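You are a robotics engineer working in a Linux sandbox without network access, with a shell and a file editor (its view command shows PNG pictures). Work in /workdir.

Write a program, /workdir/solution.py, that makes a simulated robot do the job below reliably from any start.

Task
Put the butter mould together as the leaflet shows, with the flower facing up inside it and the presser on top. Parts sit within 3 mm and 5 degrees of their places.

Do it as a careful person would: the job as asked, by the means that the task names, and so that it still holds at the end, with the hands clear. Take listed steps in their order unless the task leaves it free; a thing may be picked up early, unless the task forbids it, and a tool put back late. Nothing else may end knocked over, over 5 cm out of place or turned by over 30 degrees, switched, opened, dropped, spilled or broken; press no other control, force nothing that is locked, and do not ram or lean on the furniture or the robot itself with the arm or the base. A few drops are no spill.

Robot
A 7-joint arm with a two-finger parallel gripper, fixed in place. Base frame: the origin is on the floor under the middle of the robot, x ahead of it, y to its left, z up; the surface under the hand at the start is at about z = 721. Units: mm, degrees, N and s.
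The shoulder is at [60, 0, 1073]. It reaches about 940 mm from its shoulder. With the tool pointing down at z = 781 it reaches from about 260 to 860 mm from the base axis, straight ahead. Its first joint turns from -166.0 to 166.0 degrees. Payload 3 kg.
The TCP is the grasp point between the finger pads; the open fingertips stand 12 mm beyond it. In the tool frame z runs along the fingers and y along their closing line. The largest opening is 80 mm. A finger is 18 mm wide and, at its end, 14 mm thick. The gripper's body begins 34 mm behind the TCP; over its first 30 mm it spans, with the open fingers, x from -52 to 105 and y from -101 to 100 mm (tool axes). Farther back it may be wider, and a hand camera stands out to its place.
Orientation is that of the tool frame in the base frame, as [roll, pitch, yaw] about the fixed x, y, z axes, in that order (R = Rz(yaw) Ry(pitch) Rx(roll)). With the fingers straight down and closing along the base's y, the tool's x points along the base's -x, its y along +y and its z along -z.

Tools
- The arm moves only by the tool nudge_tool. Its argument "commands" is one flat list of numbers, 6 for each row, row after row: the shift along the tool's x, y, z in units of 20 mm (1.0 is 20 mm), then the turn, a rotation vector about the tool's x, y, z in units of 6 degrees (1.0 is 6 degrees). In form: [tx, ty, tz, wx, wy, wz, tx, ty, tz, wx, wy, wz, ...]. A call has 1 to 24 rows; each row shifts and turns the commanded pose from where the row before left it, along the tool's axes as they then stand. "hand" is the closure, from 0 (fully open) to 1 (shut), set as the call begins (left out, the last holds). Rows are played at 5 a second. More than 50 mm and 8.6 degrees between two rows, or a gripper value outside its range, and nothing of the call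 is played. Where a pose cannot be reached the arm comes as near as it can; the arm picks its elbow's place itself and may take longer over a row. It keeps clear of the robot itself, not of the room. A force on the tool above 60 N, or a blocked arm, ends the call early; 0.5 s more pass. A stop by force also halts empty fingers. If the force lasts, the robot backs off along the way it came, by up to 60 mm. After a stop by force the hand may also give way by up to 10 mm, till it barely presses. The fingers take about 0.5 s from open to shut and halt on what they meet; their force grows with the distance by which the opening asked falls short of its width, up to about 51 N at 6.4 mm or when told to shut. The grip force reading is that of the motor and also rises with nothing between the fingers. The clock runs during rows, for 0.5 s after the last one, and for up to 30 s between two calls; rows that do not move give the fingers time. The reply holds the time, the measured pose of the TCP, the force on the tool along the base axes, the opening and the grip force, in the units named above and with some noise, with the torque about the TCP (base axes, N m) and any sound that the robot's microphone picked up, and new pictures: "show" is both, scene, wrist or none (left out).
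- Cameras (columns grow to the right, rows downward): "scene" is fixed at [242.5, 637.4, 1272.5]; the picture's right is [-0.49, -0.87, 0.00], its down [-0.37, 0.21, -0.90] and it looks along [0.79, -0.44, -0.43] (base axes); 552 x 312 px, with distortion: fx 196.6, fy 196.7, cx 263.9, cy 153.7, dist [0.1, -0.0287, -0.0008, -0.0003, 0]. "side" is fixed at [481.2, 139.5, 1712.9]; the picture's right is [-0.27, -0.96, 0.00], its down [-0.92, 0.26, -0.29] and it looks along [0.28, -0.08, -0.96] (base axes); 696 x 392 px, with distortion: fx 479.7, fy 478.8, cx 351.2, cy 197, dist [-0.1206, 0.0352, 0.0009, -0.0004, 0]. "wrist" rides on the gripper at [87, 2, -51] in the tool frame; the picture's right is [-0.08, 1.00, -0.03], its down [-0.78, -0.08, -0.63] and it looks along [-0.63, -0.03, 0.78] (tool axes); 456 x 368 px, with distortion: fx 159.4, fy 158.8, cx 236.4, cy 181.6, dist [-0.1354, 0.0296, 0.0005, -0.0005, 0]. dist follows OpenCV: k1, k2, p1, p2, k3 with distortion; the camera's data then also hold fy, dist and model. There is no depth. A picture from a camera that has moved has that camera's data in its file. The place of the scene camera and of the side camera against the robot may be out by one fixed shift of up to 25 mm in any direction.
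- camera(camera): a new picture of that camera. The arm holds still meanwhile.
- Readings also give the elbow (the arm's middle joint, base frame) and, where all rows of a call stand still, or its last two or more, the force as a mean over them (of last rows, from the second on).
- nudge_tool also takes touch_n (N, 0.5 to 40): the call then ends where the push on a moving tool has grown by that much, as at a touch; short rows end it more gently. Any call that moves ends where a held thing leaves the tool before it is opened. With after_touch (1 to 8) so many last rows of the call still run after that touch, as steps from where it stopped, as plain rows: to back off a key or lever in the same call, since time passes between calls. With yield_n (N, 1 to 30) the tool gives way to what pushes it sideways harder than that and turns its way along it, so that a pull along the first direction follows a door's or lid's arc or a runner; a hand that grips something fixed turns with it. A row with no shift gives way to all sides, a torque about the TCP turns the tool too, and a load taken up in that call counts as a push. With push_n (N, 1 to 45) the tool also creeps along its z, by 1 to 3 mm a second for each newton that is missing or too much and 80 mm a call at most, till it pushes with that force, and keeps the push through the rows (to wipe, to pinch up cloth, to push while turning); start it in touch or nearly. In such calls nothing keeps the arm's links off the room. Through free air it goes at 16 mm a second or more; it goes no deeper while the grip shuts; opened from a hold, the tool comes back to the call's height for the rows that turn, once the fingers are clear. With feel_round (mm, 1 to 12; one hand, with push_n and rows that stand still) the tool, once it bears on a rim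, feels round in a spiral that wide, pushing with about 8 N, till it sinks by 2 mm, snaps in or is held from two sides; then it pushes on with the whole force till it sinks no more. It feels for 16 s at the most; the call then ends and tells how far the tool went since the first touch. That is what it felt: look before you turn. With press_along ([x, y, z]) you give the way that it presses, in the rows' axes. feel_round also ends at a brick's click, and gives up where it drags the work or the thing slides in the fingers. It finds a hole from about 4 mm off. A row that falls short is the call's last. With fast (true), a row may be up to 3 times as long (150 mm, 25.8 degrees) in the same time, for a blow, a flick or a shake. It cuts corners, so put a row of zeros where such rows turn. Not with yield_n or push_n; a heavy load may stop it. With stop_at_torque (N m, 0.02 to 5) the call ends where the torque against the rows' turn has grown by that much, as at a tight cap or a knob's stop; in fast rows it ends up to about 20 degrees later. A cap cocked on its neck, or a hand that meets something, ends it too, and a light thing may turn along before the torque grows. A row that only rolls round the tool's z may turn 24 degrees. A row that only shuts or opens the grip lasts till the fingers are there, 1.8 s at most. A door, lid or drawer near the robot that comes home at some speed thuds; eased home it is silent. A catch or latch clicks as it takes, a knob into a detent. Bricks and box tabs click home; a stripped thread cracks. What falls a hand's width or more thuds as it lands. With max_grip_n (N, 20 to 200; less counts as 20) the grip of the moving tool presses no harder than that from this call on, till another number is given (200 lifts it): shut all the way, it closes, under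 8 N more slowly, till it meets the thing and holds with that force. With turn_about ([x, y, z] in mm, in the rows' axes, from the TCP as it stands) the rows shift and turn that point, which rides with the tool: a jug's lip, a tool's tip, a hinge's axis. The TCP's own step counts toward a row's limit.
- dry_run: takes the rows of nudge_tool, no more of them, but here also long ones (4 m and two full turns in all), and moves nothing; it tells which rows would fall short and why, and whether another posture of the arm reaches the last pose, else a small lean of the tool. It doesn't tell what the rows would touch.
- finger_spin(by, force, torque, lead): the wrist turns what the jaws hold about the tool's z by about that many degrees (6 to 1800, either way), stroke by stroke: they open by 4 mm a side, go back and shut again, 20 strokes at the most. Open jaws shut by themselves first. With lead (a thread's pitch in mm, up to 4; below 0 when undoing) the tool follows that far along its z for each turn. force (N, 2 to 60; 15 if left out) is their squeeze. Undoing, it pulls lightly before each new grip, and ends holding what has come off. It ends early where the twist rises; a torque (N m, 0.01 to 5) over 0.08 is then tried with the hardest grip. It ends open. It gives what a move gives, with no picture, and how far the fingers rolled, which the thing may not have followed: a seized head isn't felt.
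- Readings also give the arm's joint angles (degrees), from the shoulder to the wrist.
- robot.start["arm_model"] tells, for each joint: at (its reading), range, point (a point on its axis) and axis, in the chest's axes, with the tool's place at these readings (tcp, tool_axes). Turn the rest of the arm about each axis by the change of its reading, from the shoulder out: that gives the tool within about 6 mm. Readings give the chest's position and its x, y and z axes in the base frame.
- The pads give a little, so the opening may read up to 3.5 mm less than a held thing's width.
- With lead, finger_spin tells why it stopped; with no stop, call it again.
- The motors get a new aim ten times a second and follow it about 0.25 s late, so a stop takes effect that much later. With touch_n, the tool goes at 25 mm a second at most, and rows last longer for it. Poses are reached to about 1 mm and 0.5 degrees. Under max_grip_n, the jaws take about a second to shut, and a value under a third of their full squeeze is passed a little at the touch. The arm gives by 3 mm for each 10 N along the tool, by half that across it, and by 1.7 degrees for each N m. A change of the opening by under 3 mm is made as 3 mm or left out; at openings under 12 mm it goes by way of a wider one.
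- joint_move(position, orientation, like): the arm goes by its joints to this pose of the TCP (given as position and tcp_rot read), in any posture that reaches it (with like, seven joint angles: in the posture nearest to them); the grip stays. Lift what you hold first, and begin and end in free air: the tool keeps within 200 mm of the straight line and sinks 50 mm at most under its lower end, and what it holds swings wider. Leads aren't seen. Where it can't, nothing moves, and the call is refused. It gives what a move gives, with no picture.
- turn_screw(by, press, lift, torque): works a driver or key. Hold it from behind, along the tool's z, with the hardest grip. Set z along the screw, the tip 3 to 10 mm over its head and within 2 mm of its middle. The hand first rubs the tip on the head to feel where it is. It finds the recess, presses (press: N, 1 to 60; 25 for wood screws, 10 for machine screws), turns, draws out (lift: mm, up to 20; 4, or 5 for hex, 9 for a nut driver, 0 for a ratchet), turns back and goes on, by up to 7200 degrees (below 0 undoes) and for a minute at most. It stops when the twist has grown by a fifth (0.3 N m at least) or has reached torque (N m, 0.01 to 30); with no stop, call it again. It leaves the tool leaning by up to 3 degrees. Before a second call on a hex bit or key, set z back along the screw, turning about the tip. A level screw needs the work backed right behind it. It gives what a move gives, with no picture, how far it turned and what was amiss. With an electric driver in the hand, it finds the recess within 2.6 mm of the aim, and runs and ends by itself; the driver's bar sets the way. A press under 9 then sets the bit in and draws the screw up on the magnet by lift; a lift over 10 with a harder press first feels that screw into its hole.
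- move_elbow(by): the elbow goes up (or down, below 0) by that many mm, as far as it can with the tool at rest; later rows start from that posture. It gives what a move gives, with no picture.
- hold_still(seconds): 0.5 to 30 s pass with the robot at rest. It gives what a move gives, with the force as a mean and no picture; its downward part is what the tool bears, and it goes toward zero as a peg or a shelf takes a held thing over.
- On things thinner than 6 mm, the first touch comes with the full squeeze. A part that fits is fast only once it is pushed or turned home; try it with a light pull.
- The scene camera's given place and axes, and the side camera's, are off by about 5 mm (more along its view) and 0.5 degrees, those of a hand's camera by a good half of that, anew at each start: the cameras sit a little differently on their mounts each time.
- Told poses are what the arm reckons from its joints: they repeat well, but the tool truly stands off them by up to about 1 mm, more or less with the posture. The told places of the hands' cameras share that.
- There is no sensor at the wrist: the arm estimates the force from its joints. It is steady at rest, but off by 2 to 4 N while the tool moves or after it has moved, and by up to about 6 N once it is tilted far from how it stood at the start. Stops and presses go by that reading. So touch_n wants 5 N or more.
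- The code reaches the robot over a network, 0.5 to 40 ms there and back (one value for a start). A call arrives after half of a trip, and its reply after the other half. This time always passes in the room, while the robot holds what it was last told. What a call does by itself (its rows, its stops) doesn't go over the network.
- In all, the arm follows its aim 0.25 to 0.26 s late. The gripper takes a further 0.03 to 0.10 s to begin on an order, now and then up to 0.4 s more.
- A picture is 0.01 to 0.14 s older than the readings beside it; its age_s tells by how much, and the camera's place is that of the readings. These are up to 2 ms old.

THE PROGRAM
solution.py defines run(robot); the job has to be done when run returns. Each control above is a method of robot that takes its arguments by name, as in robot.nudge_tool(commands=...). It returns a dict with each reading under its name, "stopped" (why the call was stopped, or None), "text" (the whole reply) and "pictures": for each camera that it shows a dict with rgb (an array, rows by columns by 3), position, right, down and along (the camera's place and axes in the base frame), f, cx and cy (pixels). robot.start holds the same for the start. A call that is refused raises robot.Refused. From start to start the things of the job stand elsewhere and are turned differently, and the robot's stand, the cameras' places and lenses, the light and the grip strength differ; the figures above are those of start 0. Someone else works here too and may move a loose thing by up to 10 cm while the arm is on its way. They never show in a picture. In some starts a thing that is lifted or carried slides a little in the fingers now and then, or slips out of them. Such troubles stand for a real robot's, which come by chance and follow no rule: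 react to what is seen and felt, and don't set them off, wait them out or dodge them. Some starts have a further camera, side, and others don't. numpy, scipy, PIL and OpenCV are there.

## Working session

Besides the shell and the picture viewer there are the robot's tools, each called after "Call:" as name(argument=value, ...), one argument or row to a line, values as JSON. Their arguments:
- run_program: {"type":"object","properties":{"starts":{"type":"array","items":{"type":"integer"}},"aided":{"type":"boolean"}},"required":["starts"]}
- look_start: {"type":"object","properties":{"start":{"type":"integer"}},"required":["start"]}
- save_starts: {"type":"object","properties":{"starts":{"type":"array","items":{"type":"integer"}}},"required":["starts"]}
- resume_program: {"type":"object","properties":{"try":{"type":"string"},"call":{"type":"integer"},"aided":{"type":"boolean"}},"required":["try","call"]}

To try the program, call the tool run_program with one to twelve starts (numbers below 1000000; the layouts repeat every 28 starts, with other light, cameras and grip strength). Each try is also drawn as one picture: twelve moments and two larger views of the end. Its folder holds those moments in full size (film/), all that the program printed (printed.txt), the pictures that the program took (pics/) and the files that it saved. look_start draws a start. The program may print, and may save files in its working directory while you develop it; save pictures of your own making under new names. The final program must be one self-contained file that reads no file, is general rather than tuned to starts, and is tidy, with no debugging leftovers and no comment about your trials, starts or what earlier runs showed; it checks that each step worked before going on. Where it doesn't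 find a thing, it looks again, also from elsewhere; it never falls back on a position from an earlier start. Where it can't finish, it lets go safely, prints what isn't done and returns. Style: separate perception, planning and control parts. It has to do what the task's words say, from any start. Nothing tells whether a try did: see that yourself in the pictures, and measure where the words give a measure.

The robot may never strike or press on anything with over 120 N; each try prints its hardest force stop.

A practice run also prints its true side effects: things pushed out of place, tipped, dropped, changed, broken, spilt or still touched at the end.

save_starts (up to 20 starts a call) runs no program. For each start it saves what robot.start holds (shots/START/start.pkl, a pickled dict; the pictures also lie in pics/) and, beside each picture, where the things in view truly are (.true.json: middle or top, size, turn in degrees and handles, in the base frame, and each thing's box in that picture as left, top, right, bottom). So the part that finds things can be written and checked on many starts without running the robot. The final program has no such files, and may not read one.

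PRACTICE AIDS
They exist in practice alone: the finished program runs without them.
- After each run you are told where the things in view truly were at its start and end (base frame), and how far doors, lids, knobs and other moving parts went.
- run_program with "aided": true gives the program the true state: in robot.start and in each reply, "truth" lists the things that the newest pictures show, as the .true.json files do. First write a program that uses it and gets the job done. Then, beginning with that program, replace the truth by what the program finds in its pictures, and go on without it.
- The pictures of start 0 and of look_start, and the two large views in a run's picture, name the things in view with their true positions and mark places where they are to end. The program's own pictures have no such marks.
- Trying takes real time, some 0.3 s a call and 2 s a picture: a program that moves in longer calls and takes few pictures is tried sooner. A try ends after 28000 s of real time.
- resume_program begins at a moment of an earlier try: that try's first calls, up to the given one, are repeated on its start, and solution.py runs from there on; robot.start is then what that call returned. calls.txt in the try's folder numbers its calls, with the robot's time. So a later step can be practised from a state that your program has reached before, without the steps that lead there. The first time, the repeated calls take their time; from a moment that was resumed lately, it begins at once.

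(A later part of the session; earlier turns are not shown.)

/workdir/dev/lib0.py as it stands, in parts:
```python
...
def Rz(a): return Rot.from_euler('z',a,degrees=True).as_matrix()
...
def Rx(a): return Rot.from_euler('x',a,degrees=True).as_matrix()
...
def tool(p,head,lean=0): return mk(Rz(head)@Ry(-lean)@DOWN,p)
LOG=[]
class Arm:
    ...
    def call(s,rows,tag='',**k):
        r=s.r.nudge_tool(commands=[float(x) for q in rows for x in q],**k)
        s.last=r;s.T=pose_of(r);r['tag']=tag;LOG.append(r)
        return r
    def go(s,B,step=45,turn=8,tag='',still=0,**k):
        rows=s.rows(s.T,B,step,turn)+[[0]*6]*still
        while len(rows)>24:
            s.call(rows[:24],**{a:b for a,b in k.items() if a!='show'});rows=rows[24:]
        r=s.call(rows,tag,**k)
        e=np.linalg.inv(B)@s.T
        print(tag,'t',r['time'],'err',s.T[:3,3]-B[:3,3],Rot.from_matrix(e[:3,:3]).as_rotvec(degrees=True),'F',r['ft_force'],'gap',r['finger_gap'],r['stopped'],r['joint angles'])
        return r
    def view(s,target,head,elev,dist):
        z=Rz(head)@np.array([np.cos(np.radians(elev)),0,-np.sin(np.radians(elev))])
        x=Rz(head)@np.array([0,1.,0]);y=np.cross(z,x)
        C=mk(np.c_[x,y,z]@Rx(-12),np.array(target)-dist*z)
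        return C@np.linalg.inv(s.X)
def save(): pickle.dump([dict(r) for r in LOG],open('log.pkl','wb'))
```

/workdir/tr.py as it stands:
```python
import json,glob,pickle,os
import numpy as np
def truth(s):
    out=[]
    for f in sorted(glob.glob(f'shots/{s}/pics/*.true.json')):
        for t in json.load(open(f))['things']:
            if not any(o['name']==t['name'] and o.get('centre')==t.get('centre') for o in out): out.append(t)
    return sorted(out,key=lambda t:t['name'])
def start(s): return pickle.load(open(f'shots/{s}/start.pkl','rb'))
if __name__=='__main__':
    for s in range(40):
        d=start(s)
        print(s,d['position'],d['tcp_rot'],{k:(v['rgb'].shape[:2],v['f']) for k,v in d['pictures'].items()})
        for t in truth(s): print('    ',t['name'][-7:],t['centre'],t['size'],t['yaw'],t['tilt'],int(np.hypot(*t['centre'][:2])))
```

```bash
cd /workdir; ls runs/003_start0 runs/003_start0/pics | head -30; cut -c1-220 runs/003_start0/printed.txt | grep -v '^[a-z]* \[' | head -60; cat > dev/sheet.py <<'E'
import cv2,numpy as np,pickle,sys
def sheet(ims,cols,path,sc=1.0,labels=None):
    out=[]
    for i,im in enumerate(ims):
        im=cv2.resize(np.ascontiguousarray(im[...,::-1]),None,fx=sc,fy=sc,interpolation=cv2.INTER_CUBIC if sc>1 else cv2.INTER_AREA)
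        if labels: cv2.putText(im,str(labels[i]),(4,16),0,0.55,(0,255,255),1,cv2.LINE_AA)
        out.append(im)
    H=max(o.shape[0] for o in out);W=max(o.shape[1] for o in out)
    out=[np.pad(o,((0,H-o.shape[0]),(0,W-o.shape[1]),(0,0))) for o in out]
    while len(out)%cols: out.append(np.zeros_like(out[0]))
    cv2.imwrite(path,np.vstack([np.hstack(out[i:i+cols]) for i in range(0,len(out),cols)]))
E
python3 -c "
import sys;sys.path.insert(0,'dev')
from sheet import *
L=pickle.load(open('runs/003_start0/log.pkl','rb'))
L=[(i,r) for i,r in enumerate(L) if 'wrist' in r['pictures']]
sheet([r['pictures']['wrist']['rgb'] for i,r in L],7,'v/a.png',0.62,[f'{i} {r.get(\"tag\")}' for i,r in L])
sheet([r['pictures']['wrist']['rgb'][20:300] for i,r in L if r.get('tag')=='leaf'][1:],2,'v/b.png',2.2)
"
```

```text
runs/003_start0:
calls.txt
film
film.png
log.pkl
pics
printed.txt
solution.py

runs/003_start0/pics:
000_scene.json
000_scene.png
000_side.json
000_side.png
000_wrist.json
000_wrist.png
001_wrist.json
001_wrist.png
002_wrist.json
002_wrist.png
003_wrist.json
003_wrist.png
005_wrist.json
005_wrist.png
006_wrist.json
006_wrist.png
007_wrist.json
007_wrist.png
009_wrist.json
009_wrist.png
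[{'name': 'mould board', 'centre': [689.0, 40.0, 731.0], 'size': [216.0, 132.0, 21.0], 'yaw': -72.0, 'tilt': 0, 'foot_top_z': [721.0, 742.0]}, {'name': 'mould side', 'centre': [745.0, 292.0, 758.0], 'size': [169.0, 11.0,
ov t 2.7 err [ 0.24 -0.29 -0.  ] [ 0.02 -0.11 -0.08] F [-1.2, -0.1, 1.4] gap 80.0 None [18.7, 18.1, -16.0, 101.9, 4.1, 67.4, -3.0]
time: 2.7
position: [670.2, 43.5, 1016.7]
tcp_rot: [-179.0, -6.8, -175.7]
ft_force: [-1.2, -0.1, 1.4]
mean force: [-1.03, 0.4, 1.28]
wrist_torque: [-0.12, -0.26, -0.3]
finger_gap: 80.0
gripper_force: 0.1
joint angles: [18.7, 18.1, -16.0, 101.9, 4.1, 67.4, -3.0]
elbow: [232.1, 33.8, 1348.8]
joints allow a turn about the tool's z of: [150.0, -210.0]
chest position: [-0.0, 0.2, 1072.7]
chest axes: [[1.0, 0.0001, 0.0], [-0.0001, 1.0, 0.0], [0.0, 0.0, 1.0]]
ov t 4.0 err [-0.37  0.11  0.88] [-0.03  0.16 -0.12] F [0.6, -0.6, 0.3] gap 80.0 None [20.0, 13.1, -15.8, 120.1, 2.6, 44.4, -1.3]
leaf t 6.2 err [ 0.25 -0.68 -0.75] [0.23 0.08 0.07] F [-0.5, 1.3, 0.9] gap 80.0 None [21.4, 45.1, -19.4, 81.8, 3.8, 23.7, 12.7]
leaf t 7.7 err [ 0.72 -0.94  1.25] [ 0.14 -0.4   0.27] F [1.1, 0.4, -0.4] gap 80.0 None [20.8, 68.0, -19.3, 41.5, 3.4, 41.5, 20.8]
leaf t 9.6 err [ 0.12 -0.04 -0.95] [-0.39 -0.04 -0.26] F [2.2, 1.2, 0.6] gap 80.0 None [9.1, 53.0, -13.3, 68.8, 6.6, 26.5, 3.0]
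ov t 12.0 err [0.13 1.71 1.48] [0.09 0.38 0.38] F [1.0, 0.9, 2.2] gap 80.0 None [18.3, 13.1, -13.9, 119.8, 1.8, 44.9, -0.2]
board t 13.7 err [-0.17 -0.46 -0.38] [-0.19 -0.18 -0.12] F [-0.5, 0.3, 2.2] gap 80.0 None [13.2, 43.1, -9.4, 84.0, 1.6, 69.3, -18.0]
board t 15.4 err [0.18 0.19 0.65] [ 0.16  0.03 -0.3 ] F [1.1, 0.1, 0.5] gap 80.0 None [8.5, 18.7, -5.1, 130.4, 10.6, 18.1, -28.1]
board t 17.7 err [ 0.44  0.5  -0.69] [0.18 0.07 0.09] F [-0.8, 0.4, 0.6] gap 80.0 None [25.0, 29.3, -20.4, 113.0, 10.6, 38.3, 24.9]
board t 19.8 err [-0.42 -0.38  0.47] [-0.13  0.07 -0.01] F [-1.4, 0.1, 1.0] gap 80.0 None [30.7, 34.1, -27.2, 108.1, 17.0, 43.0, 62.7]
board t 21.5 err [ 0.14 -0.54  0.04] [-0.06 -0.06  0.1 ] F [0.5, 0.8, -1.1] gap 80.0 None [9.1, 39.7, -16.5, 94.5, 34.2, 62.2, 42.7]
ov t 24.4 err [0.25 0.01 0.14] [-0.02  0.02 -0.03] F [-1.8, 0.0, 0.3] gap 80.0 None [11.3, 39.2, -10.6, 73.9, 5.8, 84.3, -3.8]
side t 26.7 err [-15.54 -54.    24.61] [ 2.04 -0.3  -7.21] F [-1.8, 0.1, -0.9] gap 80.0 None [17.8, 71.8, -6.7, 29.3, 16.5, 92.4, 36.8]
side t 28.6 err [-0.26  0.78  0.57] [-0.31 -0.05 -0.07] F [-0.3, 0.4, 0.7] gap 80.0 None [40.4, 51.8, -19.7, 71.4, 9.1, 56.1, 54.1]
side t 30.7 err [ 0.2  -0.41 -0.7 ] [0.15 0.34 0.08] F [-0.9, 1.0, 2.3] gap 80.0 None [34.2, 42.3, -10.2, 89.4, 2.5, 37.0, 11.5]
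side t 32.8 err [0.14 0.69 0.4 ] [-0.07 -0.27  0.01] F [-0.2, 0.7, -0.3] gap 80.0 None [12.4, 40.0, 11.2, 95.6, 4.4, 29.0, -42.5]
side t 34.1 err [-0.5  -0.05 -0.35] [ 0.17  0.16 -0.12] F [-0.7, -0.8, 1.7] gap 80.0 None [22.0, 52.4, 3.8, 69.8, -3.6, 54.4, -33.0]
side t 35.3 err [-17.41 -24.33  14.37] [  1.31 -17.05   0.48] F [0.7, 0.1, 0.2] gap 80.0 None [26.3, 76.4, 0.8, 25.2, -5.8, 84.5, -31.8]
ov t 38.2 err [-0.05 -0.19  0.04] [-0.12  0.02 -0.03] F [-2.1, -0.6, 0.7] gap 80.0 None [12.5, 39.4, -12.4, 73.8, 6.9, 84.5, -4.4]
yoke t 40.6 err [ 0.77 -0.84  1.65] [ 0.31  0.12 -0.12] F [-1.8, -0.4, 1.9] gap 80.0 None [2.5, 37.5, -18.2, 105.9, 9.8, 55.4, -15.2]
yoke t 42.5 err [-0.18  0.13  0.49] [-0.03 -0.27  0.11] F [0.5, 0.6, 1.1] gap 80.0 None [-9.2, 21.2, -1.9, 141.5, 25.5, -1.2, -30.2]
yoke t 44.6 err [-0.02 -0.25 -0.54] [0.06 0.03 0.09] F [0.3, 2.2, 0.2] gap 80.0 None [-47.6, 25.3, 29.7, 137.9, 13.1, 8.5, -73.1]
yoke t 46.8 err [-0.14  0.23 -0.06] [-0.06 -0.01 -0.05] F [1.5, 0.9, -1.7] gap 80.0 None [-68.8, 35.7, 44.3, 126.7, 5.5, 34.4, -117.2]
yoke t 48.3 err [ 0.82 -0.1  -0.19] [-0.31 -0.25 -0.07] F [-0.1, -1.1, 0.1] gap 80.0 None [-46.1, 27.6, 28.6, 130.8, -10.3, 25.2, -95.1]
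yoke t 50.2 err [ 0.31 -0.17 -0.25] [0.09 0.25 0.1 ] F [-1.2, -0.3, 3.1] gap 80.0 None [-7.4, 28.4, 0.8, 126.3, -48.3, 35.1, -48.7]
ov t 53.3 err [-0.25  0.31  0.54] [0.05 0.02 0.07] F [-2.1, -1.0, 1.6] gap 80.0 None [0.4, 38.8, 5.0, 74.1, -3.3, 84.2, 1.2]
end t 55.2 err [-50.97  76.62  49.87] [ 0.37  1.68 -3.06] F [0.2, -0.4, 0.8] gap 80.0 None [-5.8, 74.2, 0.7, 23.0, -2.1, 96.3, -4.9]
end t 57.2 err [-1.18  0.21  0.22] [ 0.3   0.04 -0.11] F [1.0, 3.1, 1.4] gap 80.0 None [-10.9, 48.2, -0.2, 82.0, -1.6, 36.5, -5.9]
end t 59.3 err [ 0.87 -0.03  0.12] [-0.21  0.05  0.28] F [-0.2, 0.1, 1.4] gap 80.0 None [1.0, 52.7, -14.0, 74.5, 1.7, 44.9, 38.3]
end t 61.4 err [-1.07 -0.15 -0.25] [ 0.28 -0.15 -0.17] F [-1.0, 1.0, 1.5] gap 80.0 None [0.7, 65.1, -20.1, 50.0, 10.6, 68.5, 81.3]
ov t 64.9 err [0.45 0.21 0.24] [ 0.01 -0.18 -0.12] F [-1.1, -0.6, -0.2] gap 80.0 None [4.0, 38.7, -0.2, 74.0, -0.3, 84.0, -0.7]
presser t 66.6 err [-18.7    2.96  10.39] [-0.15  2.25 -0.68] F [0.4, 0.6, 0.9] gap 80.0 None [2.1, 74.4, -2.0, 26.9, 0.3, 78.1, 4.7]
presser t 68.5 err [ 0.74 -0.44  0.11] [-0.14 -0.3  -0.13] F [1.9, 1.2, 1.0] gap 80.0 None [7.4, 43.3, -6.4, 91.4, -4.0, 22.9, 11.0]
presser t 70.4 err [ 0.24 -0.07 -0.  ] [-0.03  0.15  0.18] F [-0.3, 0.6, 0.6] gap 80.0 None [-8.0, 54.9, 10.9, 67.4, -4.4, 46.4, -33.8]
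plate t 72.7 err [-1.22  0.13 -0.16] [ 0.13 -0.01 -0.18] F [-0.6, -0.7, 1.2] gap 80.0 None [10.6, 77.2, 1.0, 25.1, -0.2, 84.6, 14.4]
plate t 74.5 err [-0.35 -0.08  0.3 ] [ 0.03  0.24 -0.02] F [0.6, 0.6, 0.8] gap 80.0 None [14.7, 45.5, -2.4, 88.6, -7.6, 34.7, 23.0]
{'stopped': None, 'text': 'would fall short: row 1 (row 1: the arm is stretched; short by 90.0 mm and 0.0 degrees; no clear posture reaches the last pose from here)', 'would fall short': 'row 1 (row 1: the arm is stretch
```

View /workdir/v/a.png

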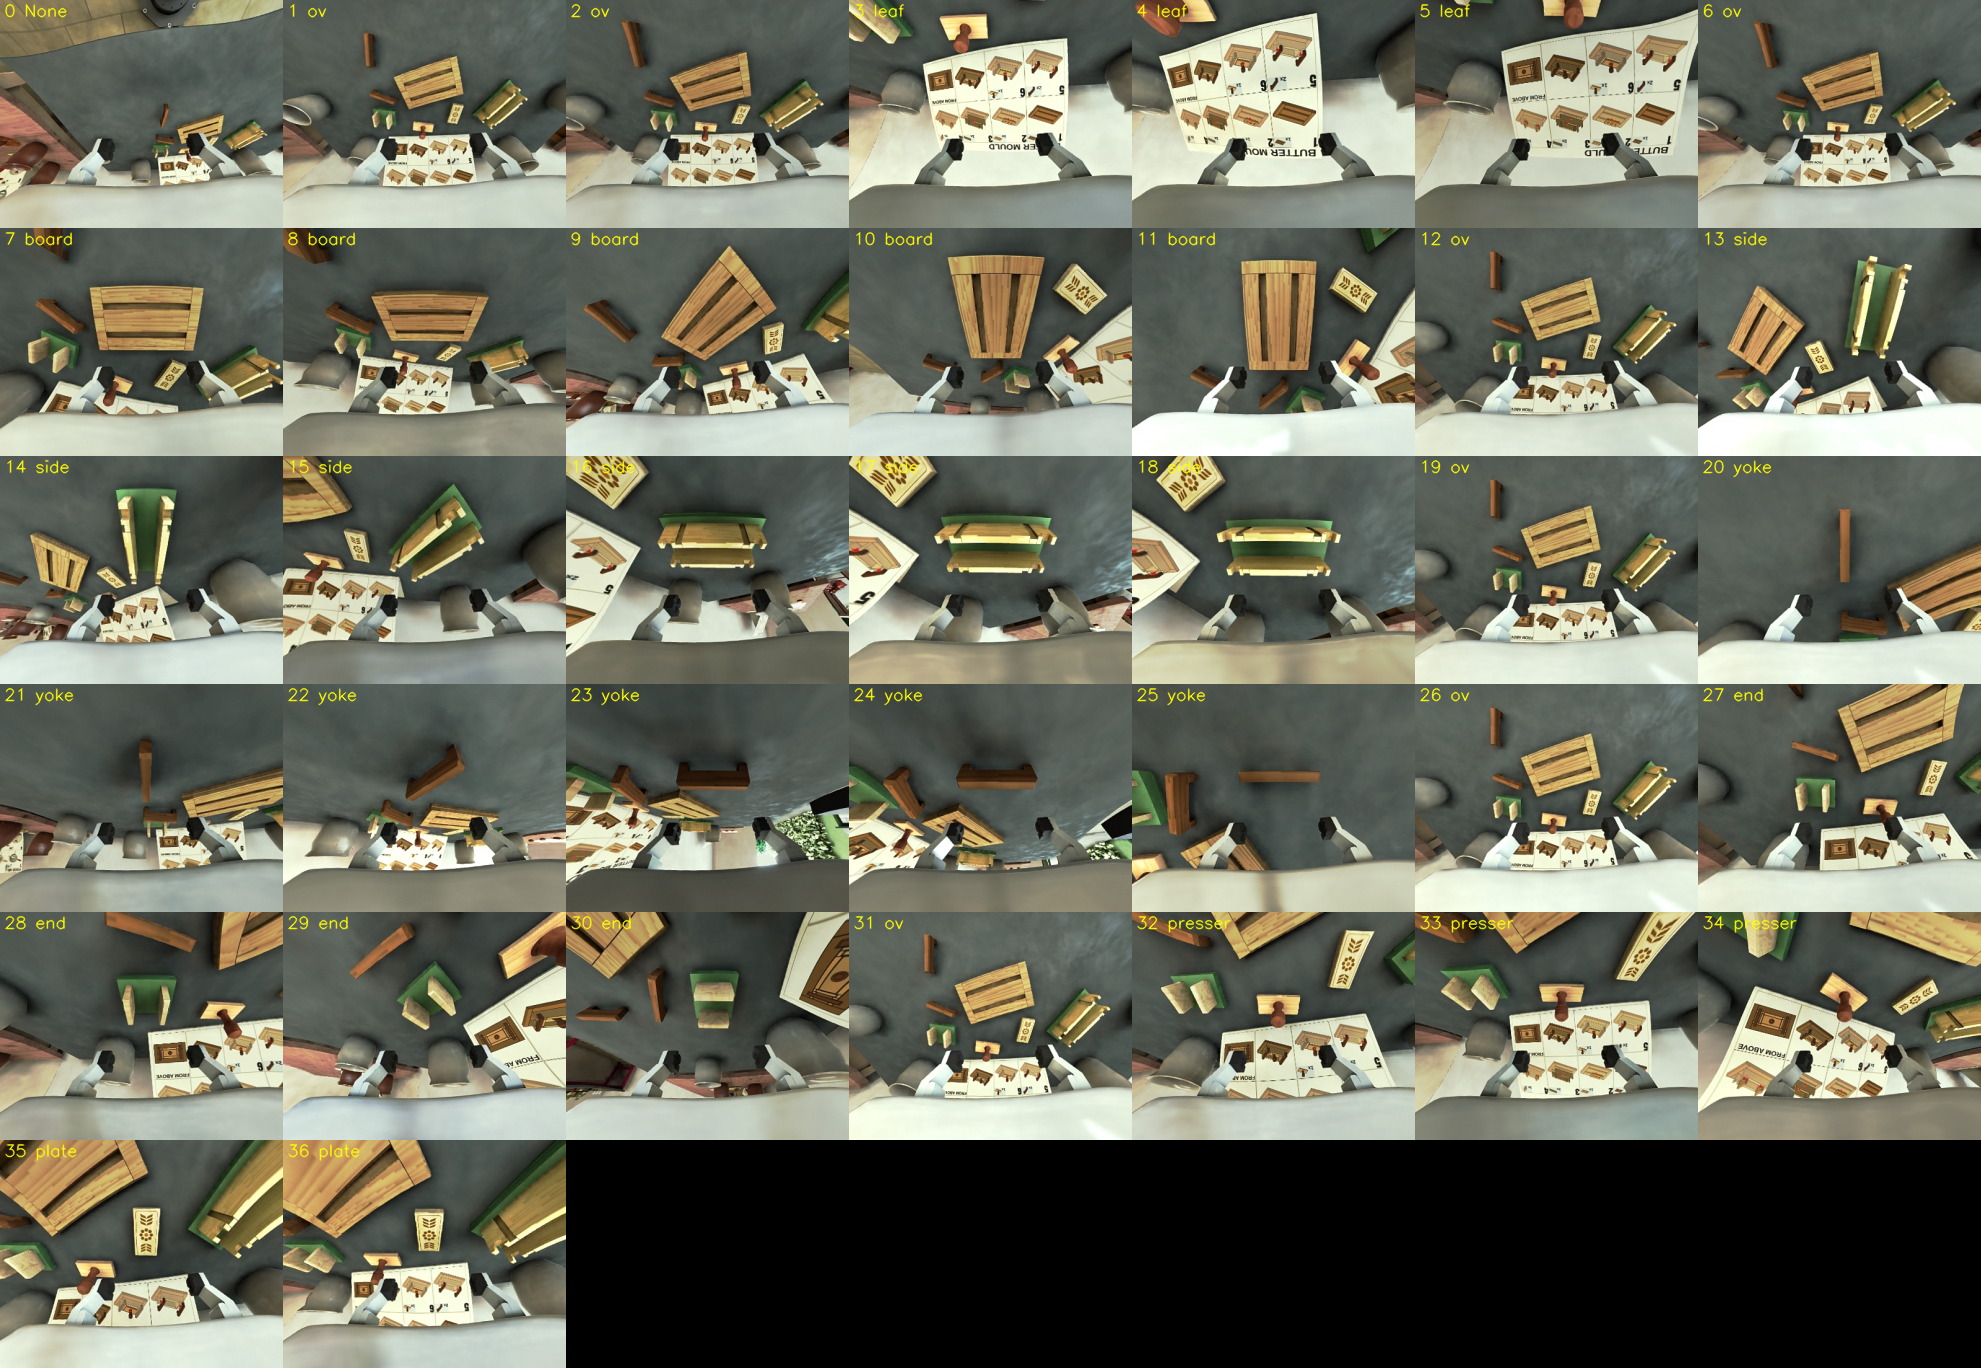

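View /workdir/v/b.png

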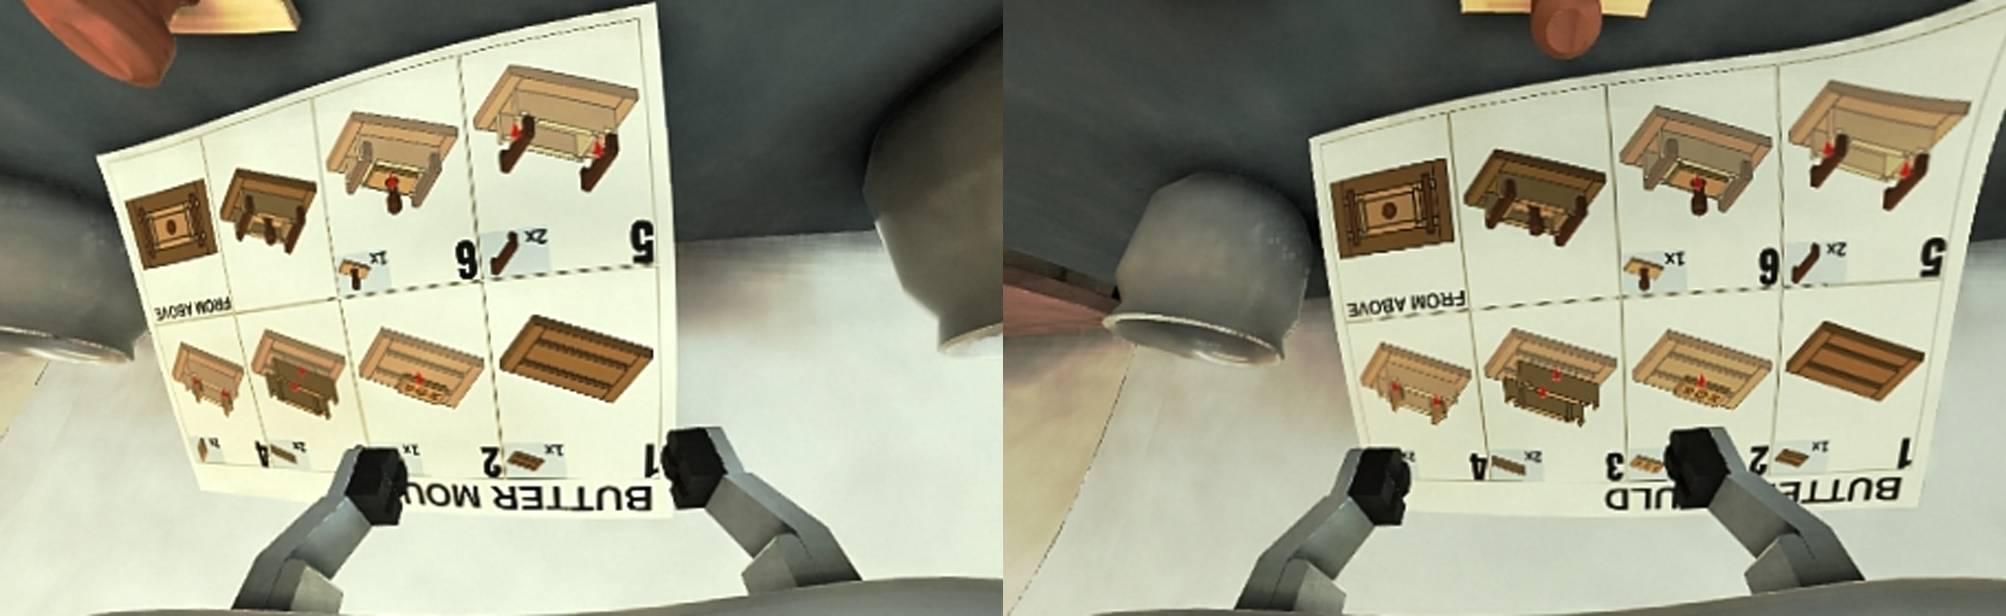

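```bash
cd /workdir; python3 -c "
import sys;sys.path.insert(0,'dev')
from sheet import *
L=pickle.load(open('runs/003_start0/log.pkl','rb'))
sheet([L[i]['pictures']['wrist']['rgb'][40:220,120:360][::-1,::-1] for i in [14,15,16,18,22,23,28,29,30]],3,'v/b.png',2.8)
"
```

```text
(no output)
```

View /workdir/v/b.png

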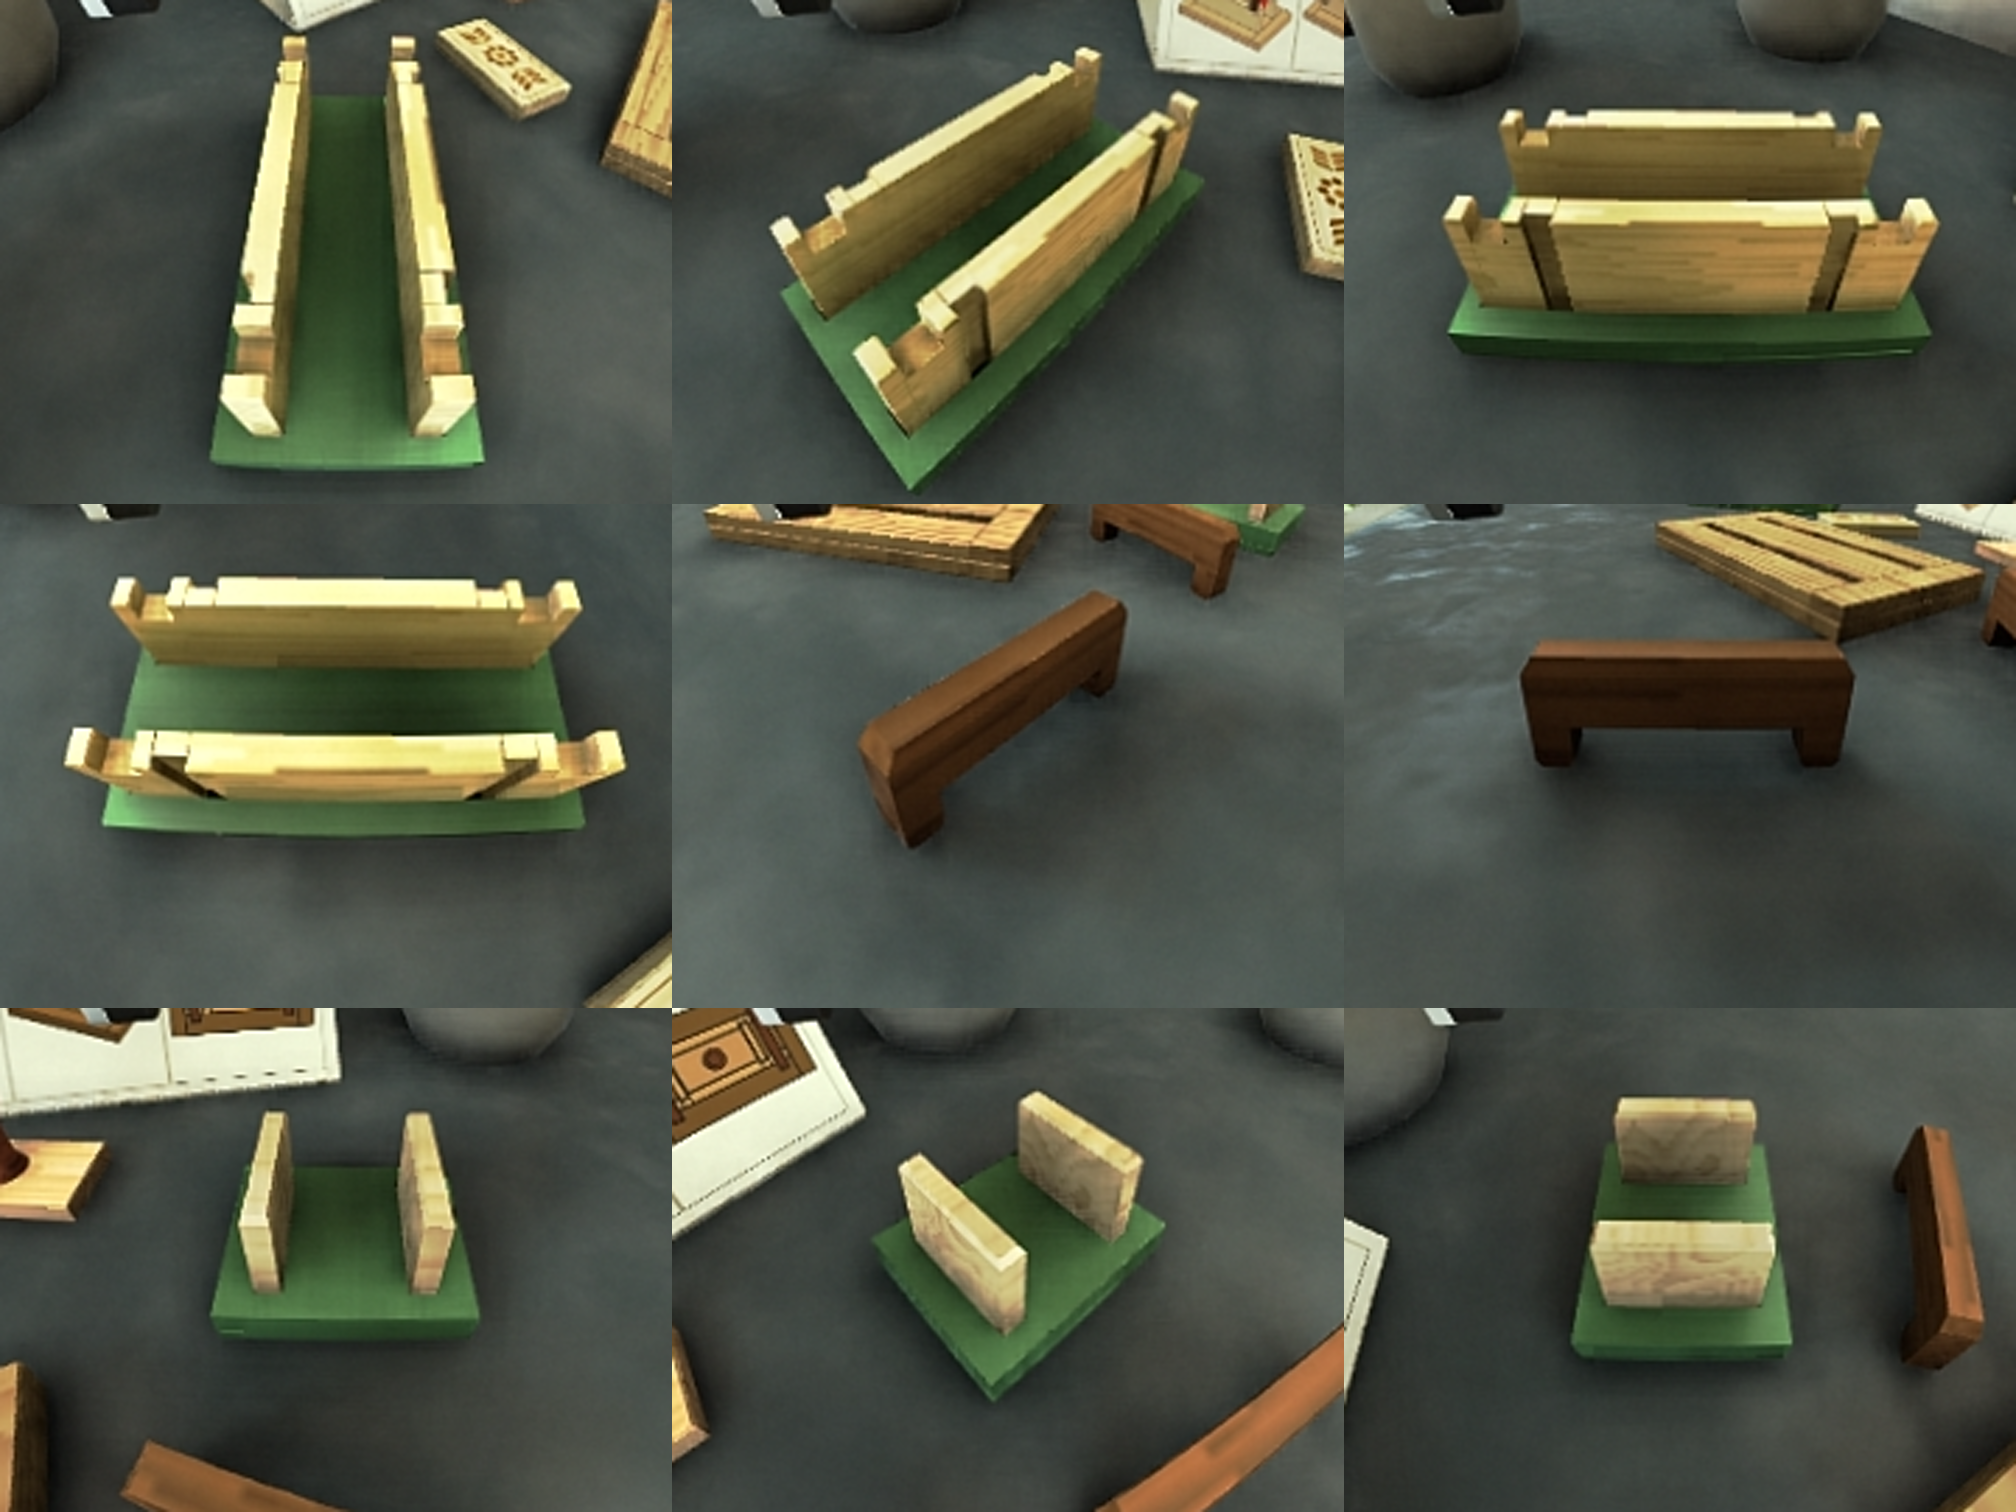

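```bash
cd /workdir; python3 tr.py | grep -A11 '^23 '; cat dev/lib0.py > solution.py; cat >> solution.py <<'E'
def run(robot):
    a=Arm(robot);LOG.append(robot.start)
    tr=robot.start['truth']
    def g(n,i=0,tr=tr): return [t for t in tr if t['name']==n][i]
    def near(h,ref=10): return (h-ref+90)%180-90+ref
    try:
        def look(tag,target,head,elev,dist,show='wrist'):
            B=a.view(target,head,elev,dist)
            return a.go(B,tag=tag,show=show,still=2)
        b=g('mould board');z0=b['foot_top_z'][0]
        r=look('ov',b['centre'],10,70,420,'both')
        tr=r['truth']
        hb=near(b['yaw'])
        for h,e,d in [(hb,85,270),(hb,55,260),(near(hb+90),85,220),(near(hb+90),50,220),(near(hb+45),60,250)]: look('board',b['centre'],h,e,d)
        c=np.array(b['centre'])+Rz(hb)@[-70,0,10]
        for h,e,d in [(hb,88,135),(near(hb+90),75,135),(near(hb+90),50,135)]: look('slot',c,h,e,d)
        c=np.array(b['centre'])+Rz(hb)@[70,0,10]
        for h,e,d in [(hb,50,135)]: look('slot',c,h,e,d)
        def lay(t,head,spot,H):
            c=np.array(t['centre']);c[2]=t['foot_top_z'][1]-6
            a.go(tool(c+[0,0,110],head),hand=0.6,tag='above',show='wrist')
            a.go(tool(c+[0,0,35],head),tag='above',show='wrist')
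            a.go(tool(c,head),step=10,tag='at',show='wrist')
            r=a.call([[0]*6]*3,'shut',hand=1,show='wrist');print(r['text'])
            a.go(tool(c+[0,0,30],head),step=8,tag='lift',show='wrist')
            a.go(tool(c+[0,0,120],head),tag='lift',show='both')
            a.go(tool(spot+[z0+200],0),tag='carry',show='wrist')
            LOG.append(robot.camera(camera='side'))
            T=tool(spot+[z0+H],0);T[:3,:3]=Rx(25)@T[:3,:3]
            a.go(T,step=20,tag='lay')
            a.call([[0]*6]*5,'open',hand=0)
            r=a.go(tool(spot+[z0+200],0),tag='up',show='wrist')
            q=min([x for x in r['truth'] if x['name']==t['name']],key=lambda x:np.hypot(x['centre'][0]-spot[0],x['centre'][1]-spot[1]))
            print(q)
            return q
        t=g('mould side',0,tr)
        q=lay(t,near(t['yaw']),[450,250],58)
        c=np.array(q['centre'])
        for h,e,d in [(0,88,220),(90,88,160),(90,55,160),(45,55,170),(0,50,170),(-45,55,170),(-90,55,160),(-90,88,160)]: look('side',c,h,e,d)
        t=g('mould end',0,tr)
        a.go(tool([500,200,z0+200],0))
        q=lay(t,near(t['yaw']+90),[450,80],48)
        c=np.array(q['centre'])
        for h,e,d in [(0,88,130),(90,88,130),(45,50,130),(-45,50,130),(-90,88,130)]: look('end',c,h,e,d)
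        a.go(tool([500,100,z0+200],0))
        t=min([x for x in tr if x['name']=='mould yoke'],key=lambda x:x['centre'][0]);h0=near(t['yaw'])
        for h,e,d in [(h0,88,140),(h0,30,150),(h0+45,40,150),(h0-45,40,150),(h0-90,50,150)]: look('yoke',t['centre'],h,e,d)
        q=lay(t,near(t['yaw']+90),[450,-120],36)
        c=np.array(q['centre'])
        for h,e,d in [(0,88,135),(90,88,130),(45,50,130),(-45,50,130),(-90,88,130)]: look('yoke',c,h,e,d)
        a.go(tool([600,100,z0+220],0))
        t=g('butter presser',0,tr);h0=near(t['yaw']+90)
        for h,e,d in [(h0,65,190),(h0,35,190),(h0+45,45,190),(h0-45,45,190)]: look('presser',t['centre'],h,e,d)
        t=g('flower plate',0,tr);h0=near(t['yaw']+90,30)
        for h,e,d in [(h0,65,170),(h0,45,180),(h0-45,50,170),(h0-90,60,170)]: look('plate',t['centre'],h,e,d)
        r=look('ov',[800,250,800],20,40,330)
        print(r['truth'])
        t=g('butter mould leaflet',0,r['truth']);h0=near(t['yaw']+90)
        for y,z in [(-130,-50),(-20,-50),(100,-50),(-100,40)]:
            look('leaf',np.array(t['centre'])+Rz(h0)@[-30+z*.5,y,z],h0,30,170)
    finally:
        save()
E
```

```text
23 [437.5, 209.5, 1032.8] [-180.0, 0.0, -180.0] {'scene': ((312, 552), 217.9), 'wrist': ((368, 456), 281.6), 'side': ((392, 696), 432.4)}
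     presser [733.0, 230.0, 760.0] [97.0, 48.0, 81.0] -116.0 0 768
     r plate [722.0, 411.0, 727.0] [97.0, 48.0, 16.0] -62.0 0 830
     d board [545.0, 344.0, 730.0] [229.0, 139.0, 22.0] 107.0 0 644
     uld end [680.0, 154.0, 753.0] [10.0, 58.0, 56.0] 55.0 0 697
     uld end [646.0, 105.0, 753.0] [10.0, 58.0, 56.0] 55.0 0 654
     ld side [556.0, 587.0, 758.0] [179.0, 12.0, 66.0] 179.0 0 808
     ld side [557.0, 647.0, 758.0] [179.0, 12.0, 66.0] -1.0 0 853
     ld yoke [553.0, 94.0, 740.0] [14.0, 101.0, 42.0] 179.0 0 560
     ld yoke [430.0, 98.0, 740.0] [14.0, 101.0, 42.0] 168.0 0 441
     g stand [663.0, 129.0, 728.0] [99.0, 79.0, 18.0] -125.0 0 675
24 [428.3, -65.2, 960.9] [-180.0, 0.0, 180.0] {'scene': ((312, 552), 189.3), 'wrist': ((368, 456), 171.1), 'side': ((392, 696), 350.5)}
```

Call:
run_program(
  starts=[23],
  aided=true,
)

```text
start 23: the program ran to its end; ended at 149 s after 82 calls; force stops 1, the hardest at 78 N; side effects: none; picture: runs/004_start23/film.png
truly, at the start (base frame, mm): mould board middle [545.0, 344.0, 730.0], turned 107.0 degrees; mould side middle [556.0, 587.0, 758.0], turned 179.0 degrees; mould end middle [680.0, 154.0, 753.0], turned 55.0 degrees; mould yoke middle [553.0, 94.0, 740.0], turned 179.0 degrees; mould side middle [557.0, 647.0, 758.0], turned -1.0 degrees; mould end middle [646.0, 105.0, 753.0], turned 55.0 degrees; mould yoke middle [430.0, 98.0, 740.0], turned 168.0 degrees; flower plate middle [722.0, 411.0, 727.0], turned -62.0 degrees; butter presser middle [733.0, 230.0, 760.0], turned -116.0 degrees; short drying stand middle [663.0, 129.0, 728.0], turned -125.0 degrees
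truly, at the end (base frame, mm): mould board middle [546.0, 345.0, 730.0], turned 107.0 degrees; mould side middle [452.0, 250.0, 739.0], turned 177.0 degrees; mould end middle [435.0, 67.0, 724.0], turned 10.0 degrees; mould yoke middle [553.0, 94.0, 740.0], turned 179.0 degrees; mould side middle [557.0, 647.0, 758.0], turned -1.0 degrees; mould end middle [646.0, 105.0, 753.0], turned 55.0 degrees; mould yoke middle [345.0, 92.0, 740.0], turned 143.0 degrees; flower plate middle [722.0, 411.0, 727.0], turned -62.0 degrees; butter presser middle [733.0, 230.0, 760.0], turned -116.0 degrees; short drying stand middle [663.0, 129.0, 728.0], turned -125.0 degrees; butter mould leaflet middle [898.0, 468.0, 845.0], turned -81.0 degrees; long drying stand middle [557.0, 617.0, 728.0], turned -1.0 degrees; stoneware butter crock middle [939.0, -14.0, 787.0], turned -132.0 degrees; stoneware butter crock middle [687.0, -184.0, 767.0], turned -47.0 degrees
18.5, 32.2, 6.8, 102.1, 163.6, -32.8, -120.8]
[{'name': 'mould board', 'centre': [546.0, 345.0, 730.0], 'size': [229.0, 139.0, 22.0], 'yaw': 107.0, 'tilt': 0, 'foot_top_z': [719.0, 741.0]}, {'name': 'mould side', 'centre': [452.0, 250.0, 739.0], 'size': [179.0, 12.0, 66.0], 'yaw': 177.0, 'tilt': 93, 'foot_top_z': [719.0, 760.0]}, {'name': 'mould end', 'centre': [435.0, 67.0, 724.0], 'size': [10.0, 58.0, 56.0], 'yaw': 10.0, 'tilt': 90, 'foot_top_z': [719.0, 729.0]}, {'name': 'mould yoke', 'centre': [553.0, 94.0, 740.0], 'size': [14.0, 101.0, 42.0], 'yaw': 179.0, 'tilt': 0, 'foot_top_z': [719.0, 761.0]}, {'name': 'mould side', 'centre': [557.0, 647.0, 758.0], 'size': [179.0, 12.0, 66.0], 'yaw': -1.0, 'tilt': 0, 'foot_top_z': [725.0, 791.0]}, {'name': 'mould end', 'centre': [646.0, 105.0, 753.0], 'size': [10.0, 58.0, 56.0],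 'yaw': 55.0, 'tilt': 0, 'foot_top_z': [725.0, 781.0]}, {'name': 'mould yoke', 'centre': [345.0, 92.0, 740.0], 'size': [14.0, 101.0, 42.0], 'yaw': 143.0, 'tilt': 0, 'foot_top_z': [719.0, 761.0]}, {'name': 'flower plate', 'centre': [722.0, 411.0, 727.0], 'size': [97.0, 48.0, 16.0], 'yaw': -62.0, 'tilt': 0, 'foot_top_z': [719.0, 735.0]}, {'name': 'butter presser', 'centre': [733.0, 230.0, 760.0], 'size': [97.0, 48.0, 81.0], 'yaw': -116.0, 'tilt': 0, 'foot_top_z': [719.0, 801.0]}, {'name': 'short drying stand', 'centre': [663.0, 129.0, 728.0], 'size': [99.0, 79.0, 18.0], 'yaw': -125.0, 'tilt': 0, 'foot_top_z': [719.0, 737.0]}, {'name': 'stoneware butter crock', 'centre': [687.0, -184.0, 767.0], 'size': [104.0, 99.0, 97.0], 'yaw': -47.0, 'tilt': 0, 'foot_top_z': [719.0, 816.0]}, {'name': 'stoneware butter crock', 'centre': [939.0, -14.0, 787.0], 'size': [121.0, 115.0, 137.0], 'yaw': -132.0, 'tilt': 0, 'foot_top_z': [719.0, 856.0]}, {'name': 'butter mould leaflet', 'centre': [898.0, 468.0, 845.0], 'size': [397.0, 182.0, 251.0], 'yaw': -81.0, 'tilt': 0, 'foot_top_z': [719.0, 970.0]}]
leaf t 146.6 err [-210.45 -121.82  -24.51] [ 2.18 19.69 27.07] F [0.1, 0.0, -2.3] gap 80.0 None [25.1, 37.0, 0.9, 92.9, 163.4, -32.7, -124.8]
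leaf t 147.4 err [-180.54 -214.86  -24.21] [ 1.99 17.97 25.1 ] F [0.3, -0.6, -0.1] gap 80.0 None [26.9, 39.2, 0.6, 89.2, 161.3, -33.2, -123.8]
leaf t 148.1 err [-153.77 -315.18  -23.41] [ 1.34 16.52 23.55] F [1.6, -0.7, -0.5] gap 80.0 None [30.7, 41.1, -3.1, 85.9, 164.3, -33.2, -126.4]
leaf t 148.8 err [-222.5  -121.09 -109.61] [ 1.19 15.13 22.87] F [0.5, -0.3, -1.8] gap 80.0 None [31.4, 41.4, -3.5, 85.0, 163.2, -32.7, -125.8]
```

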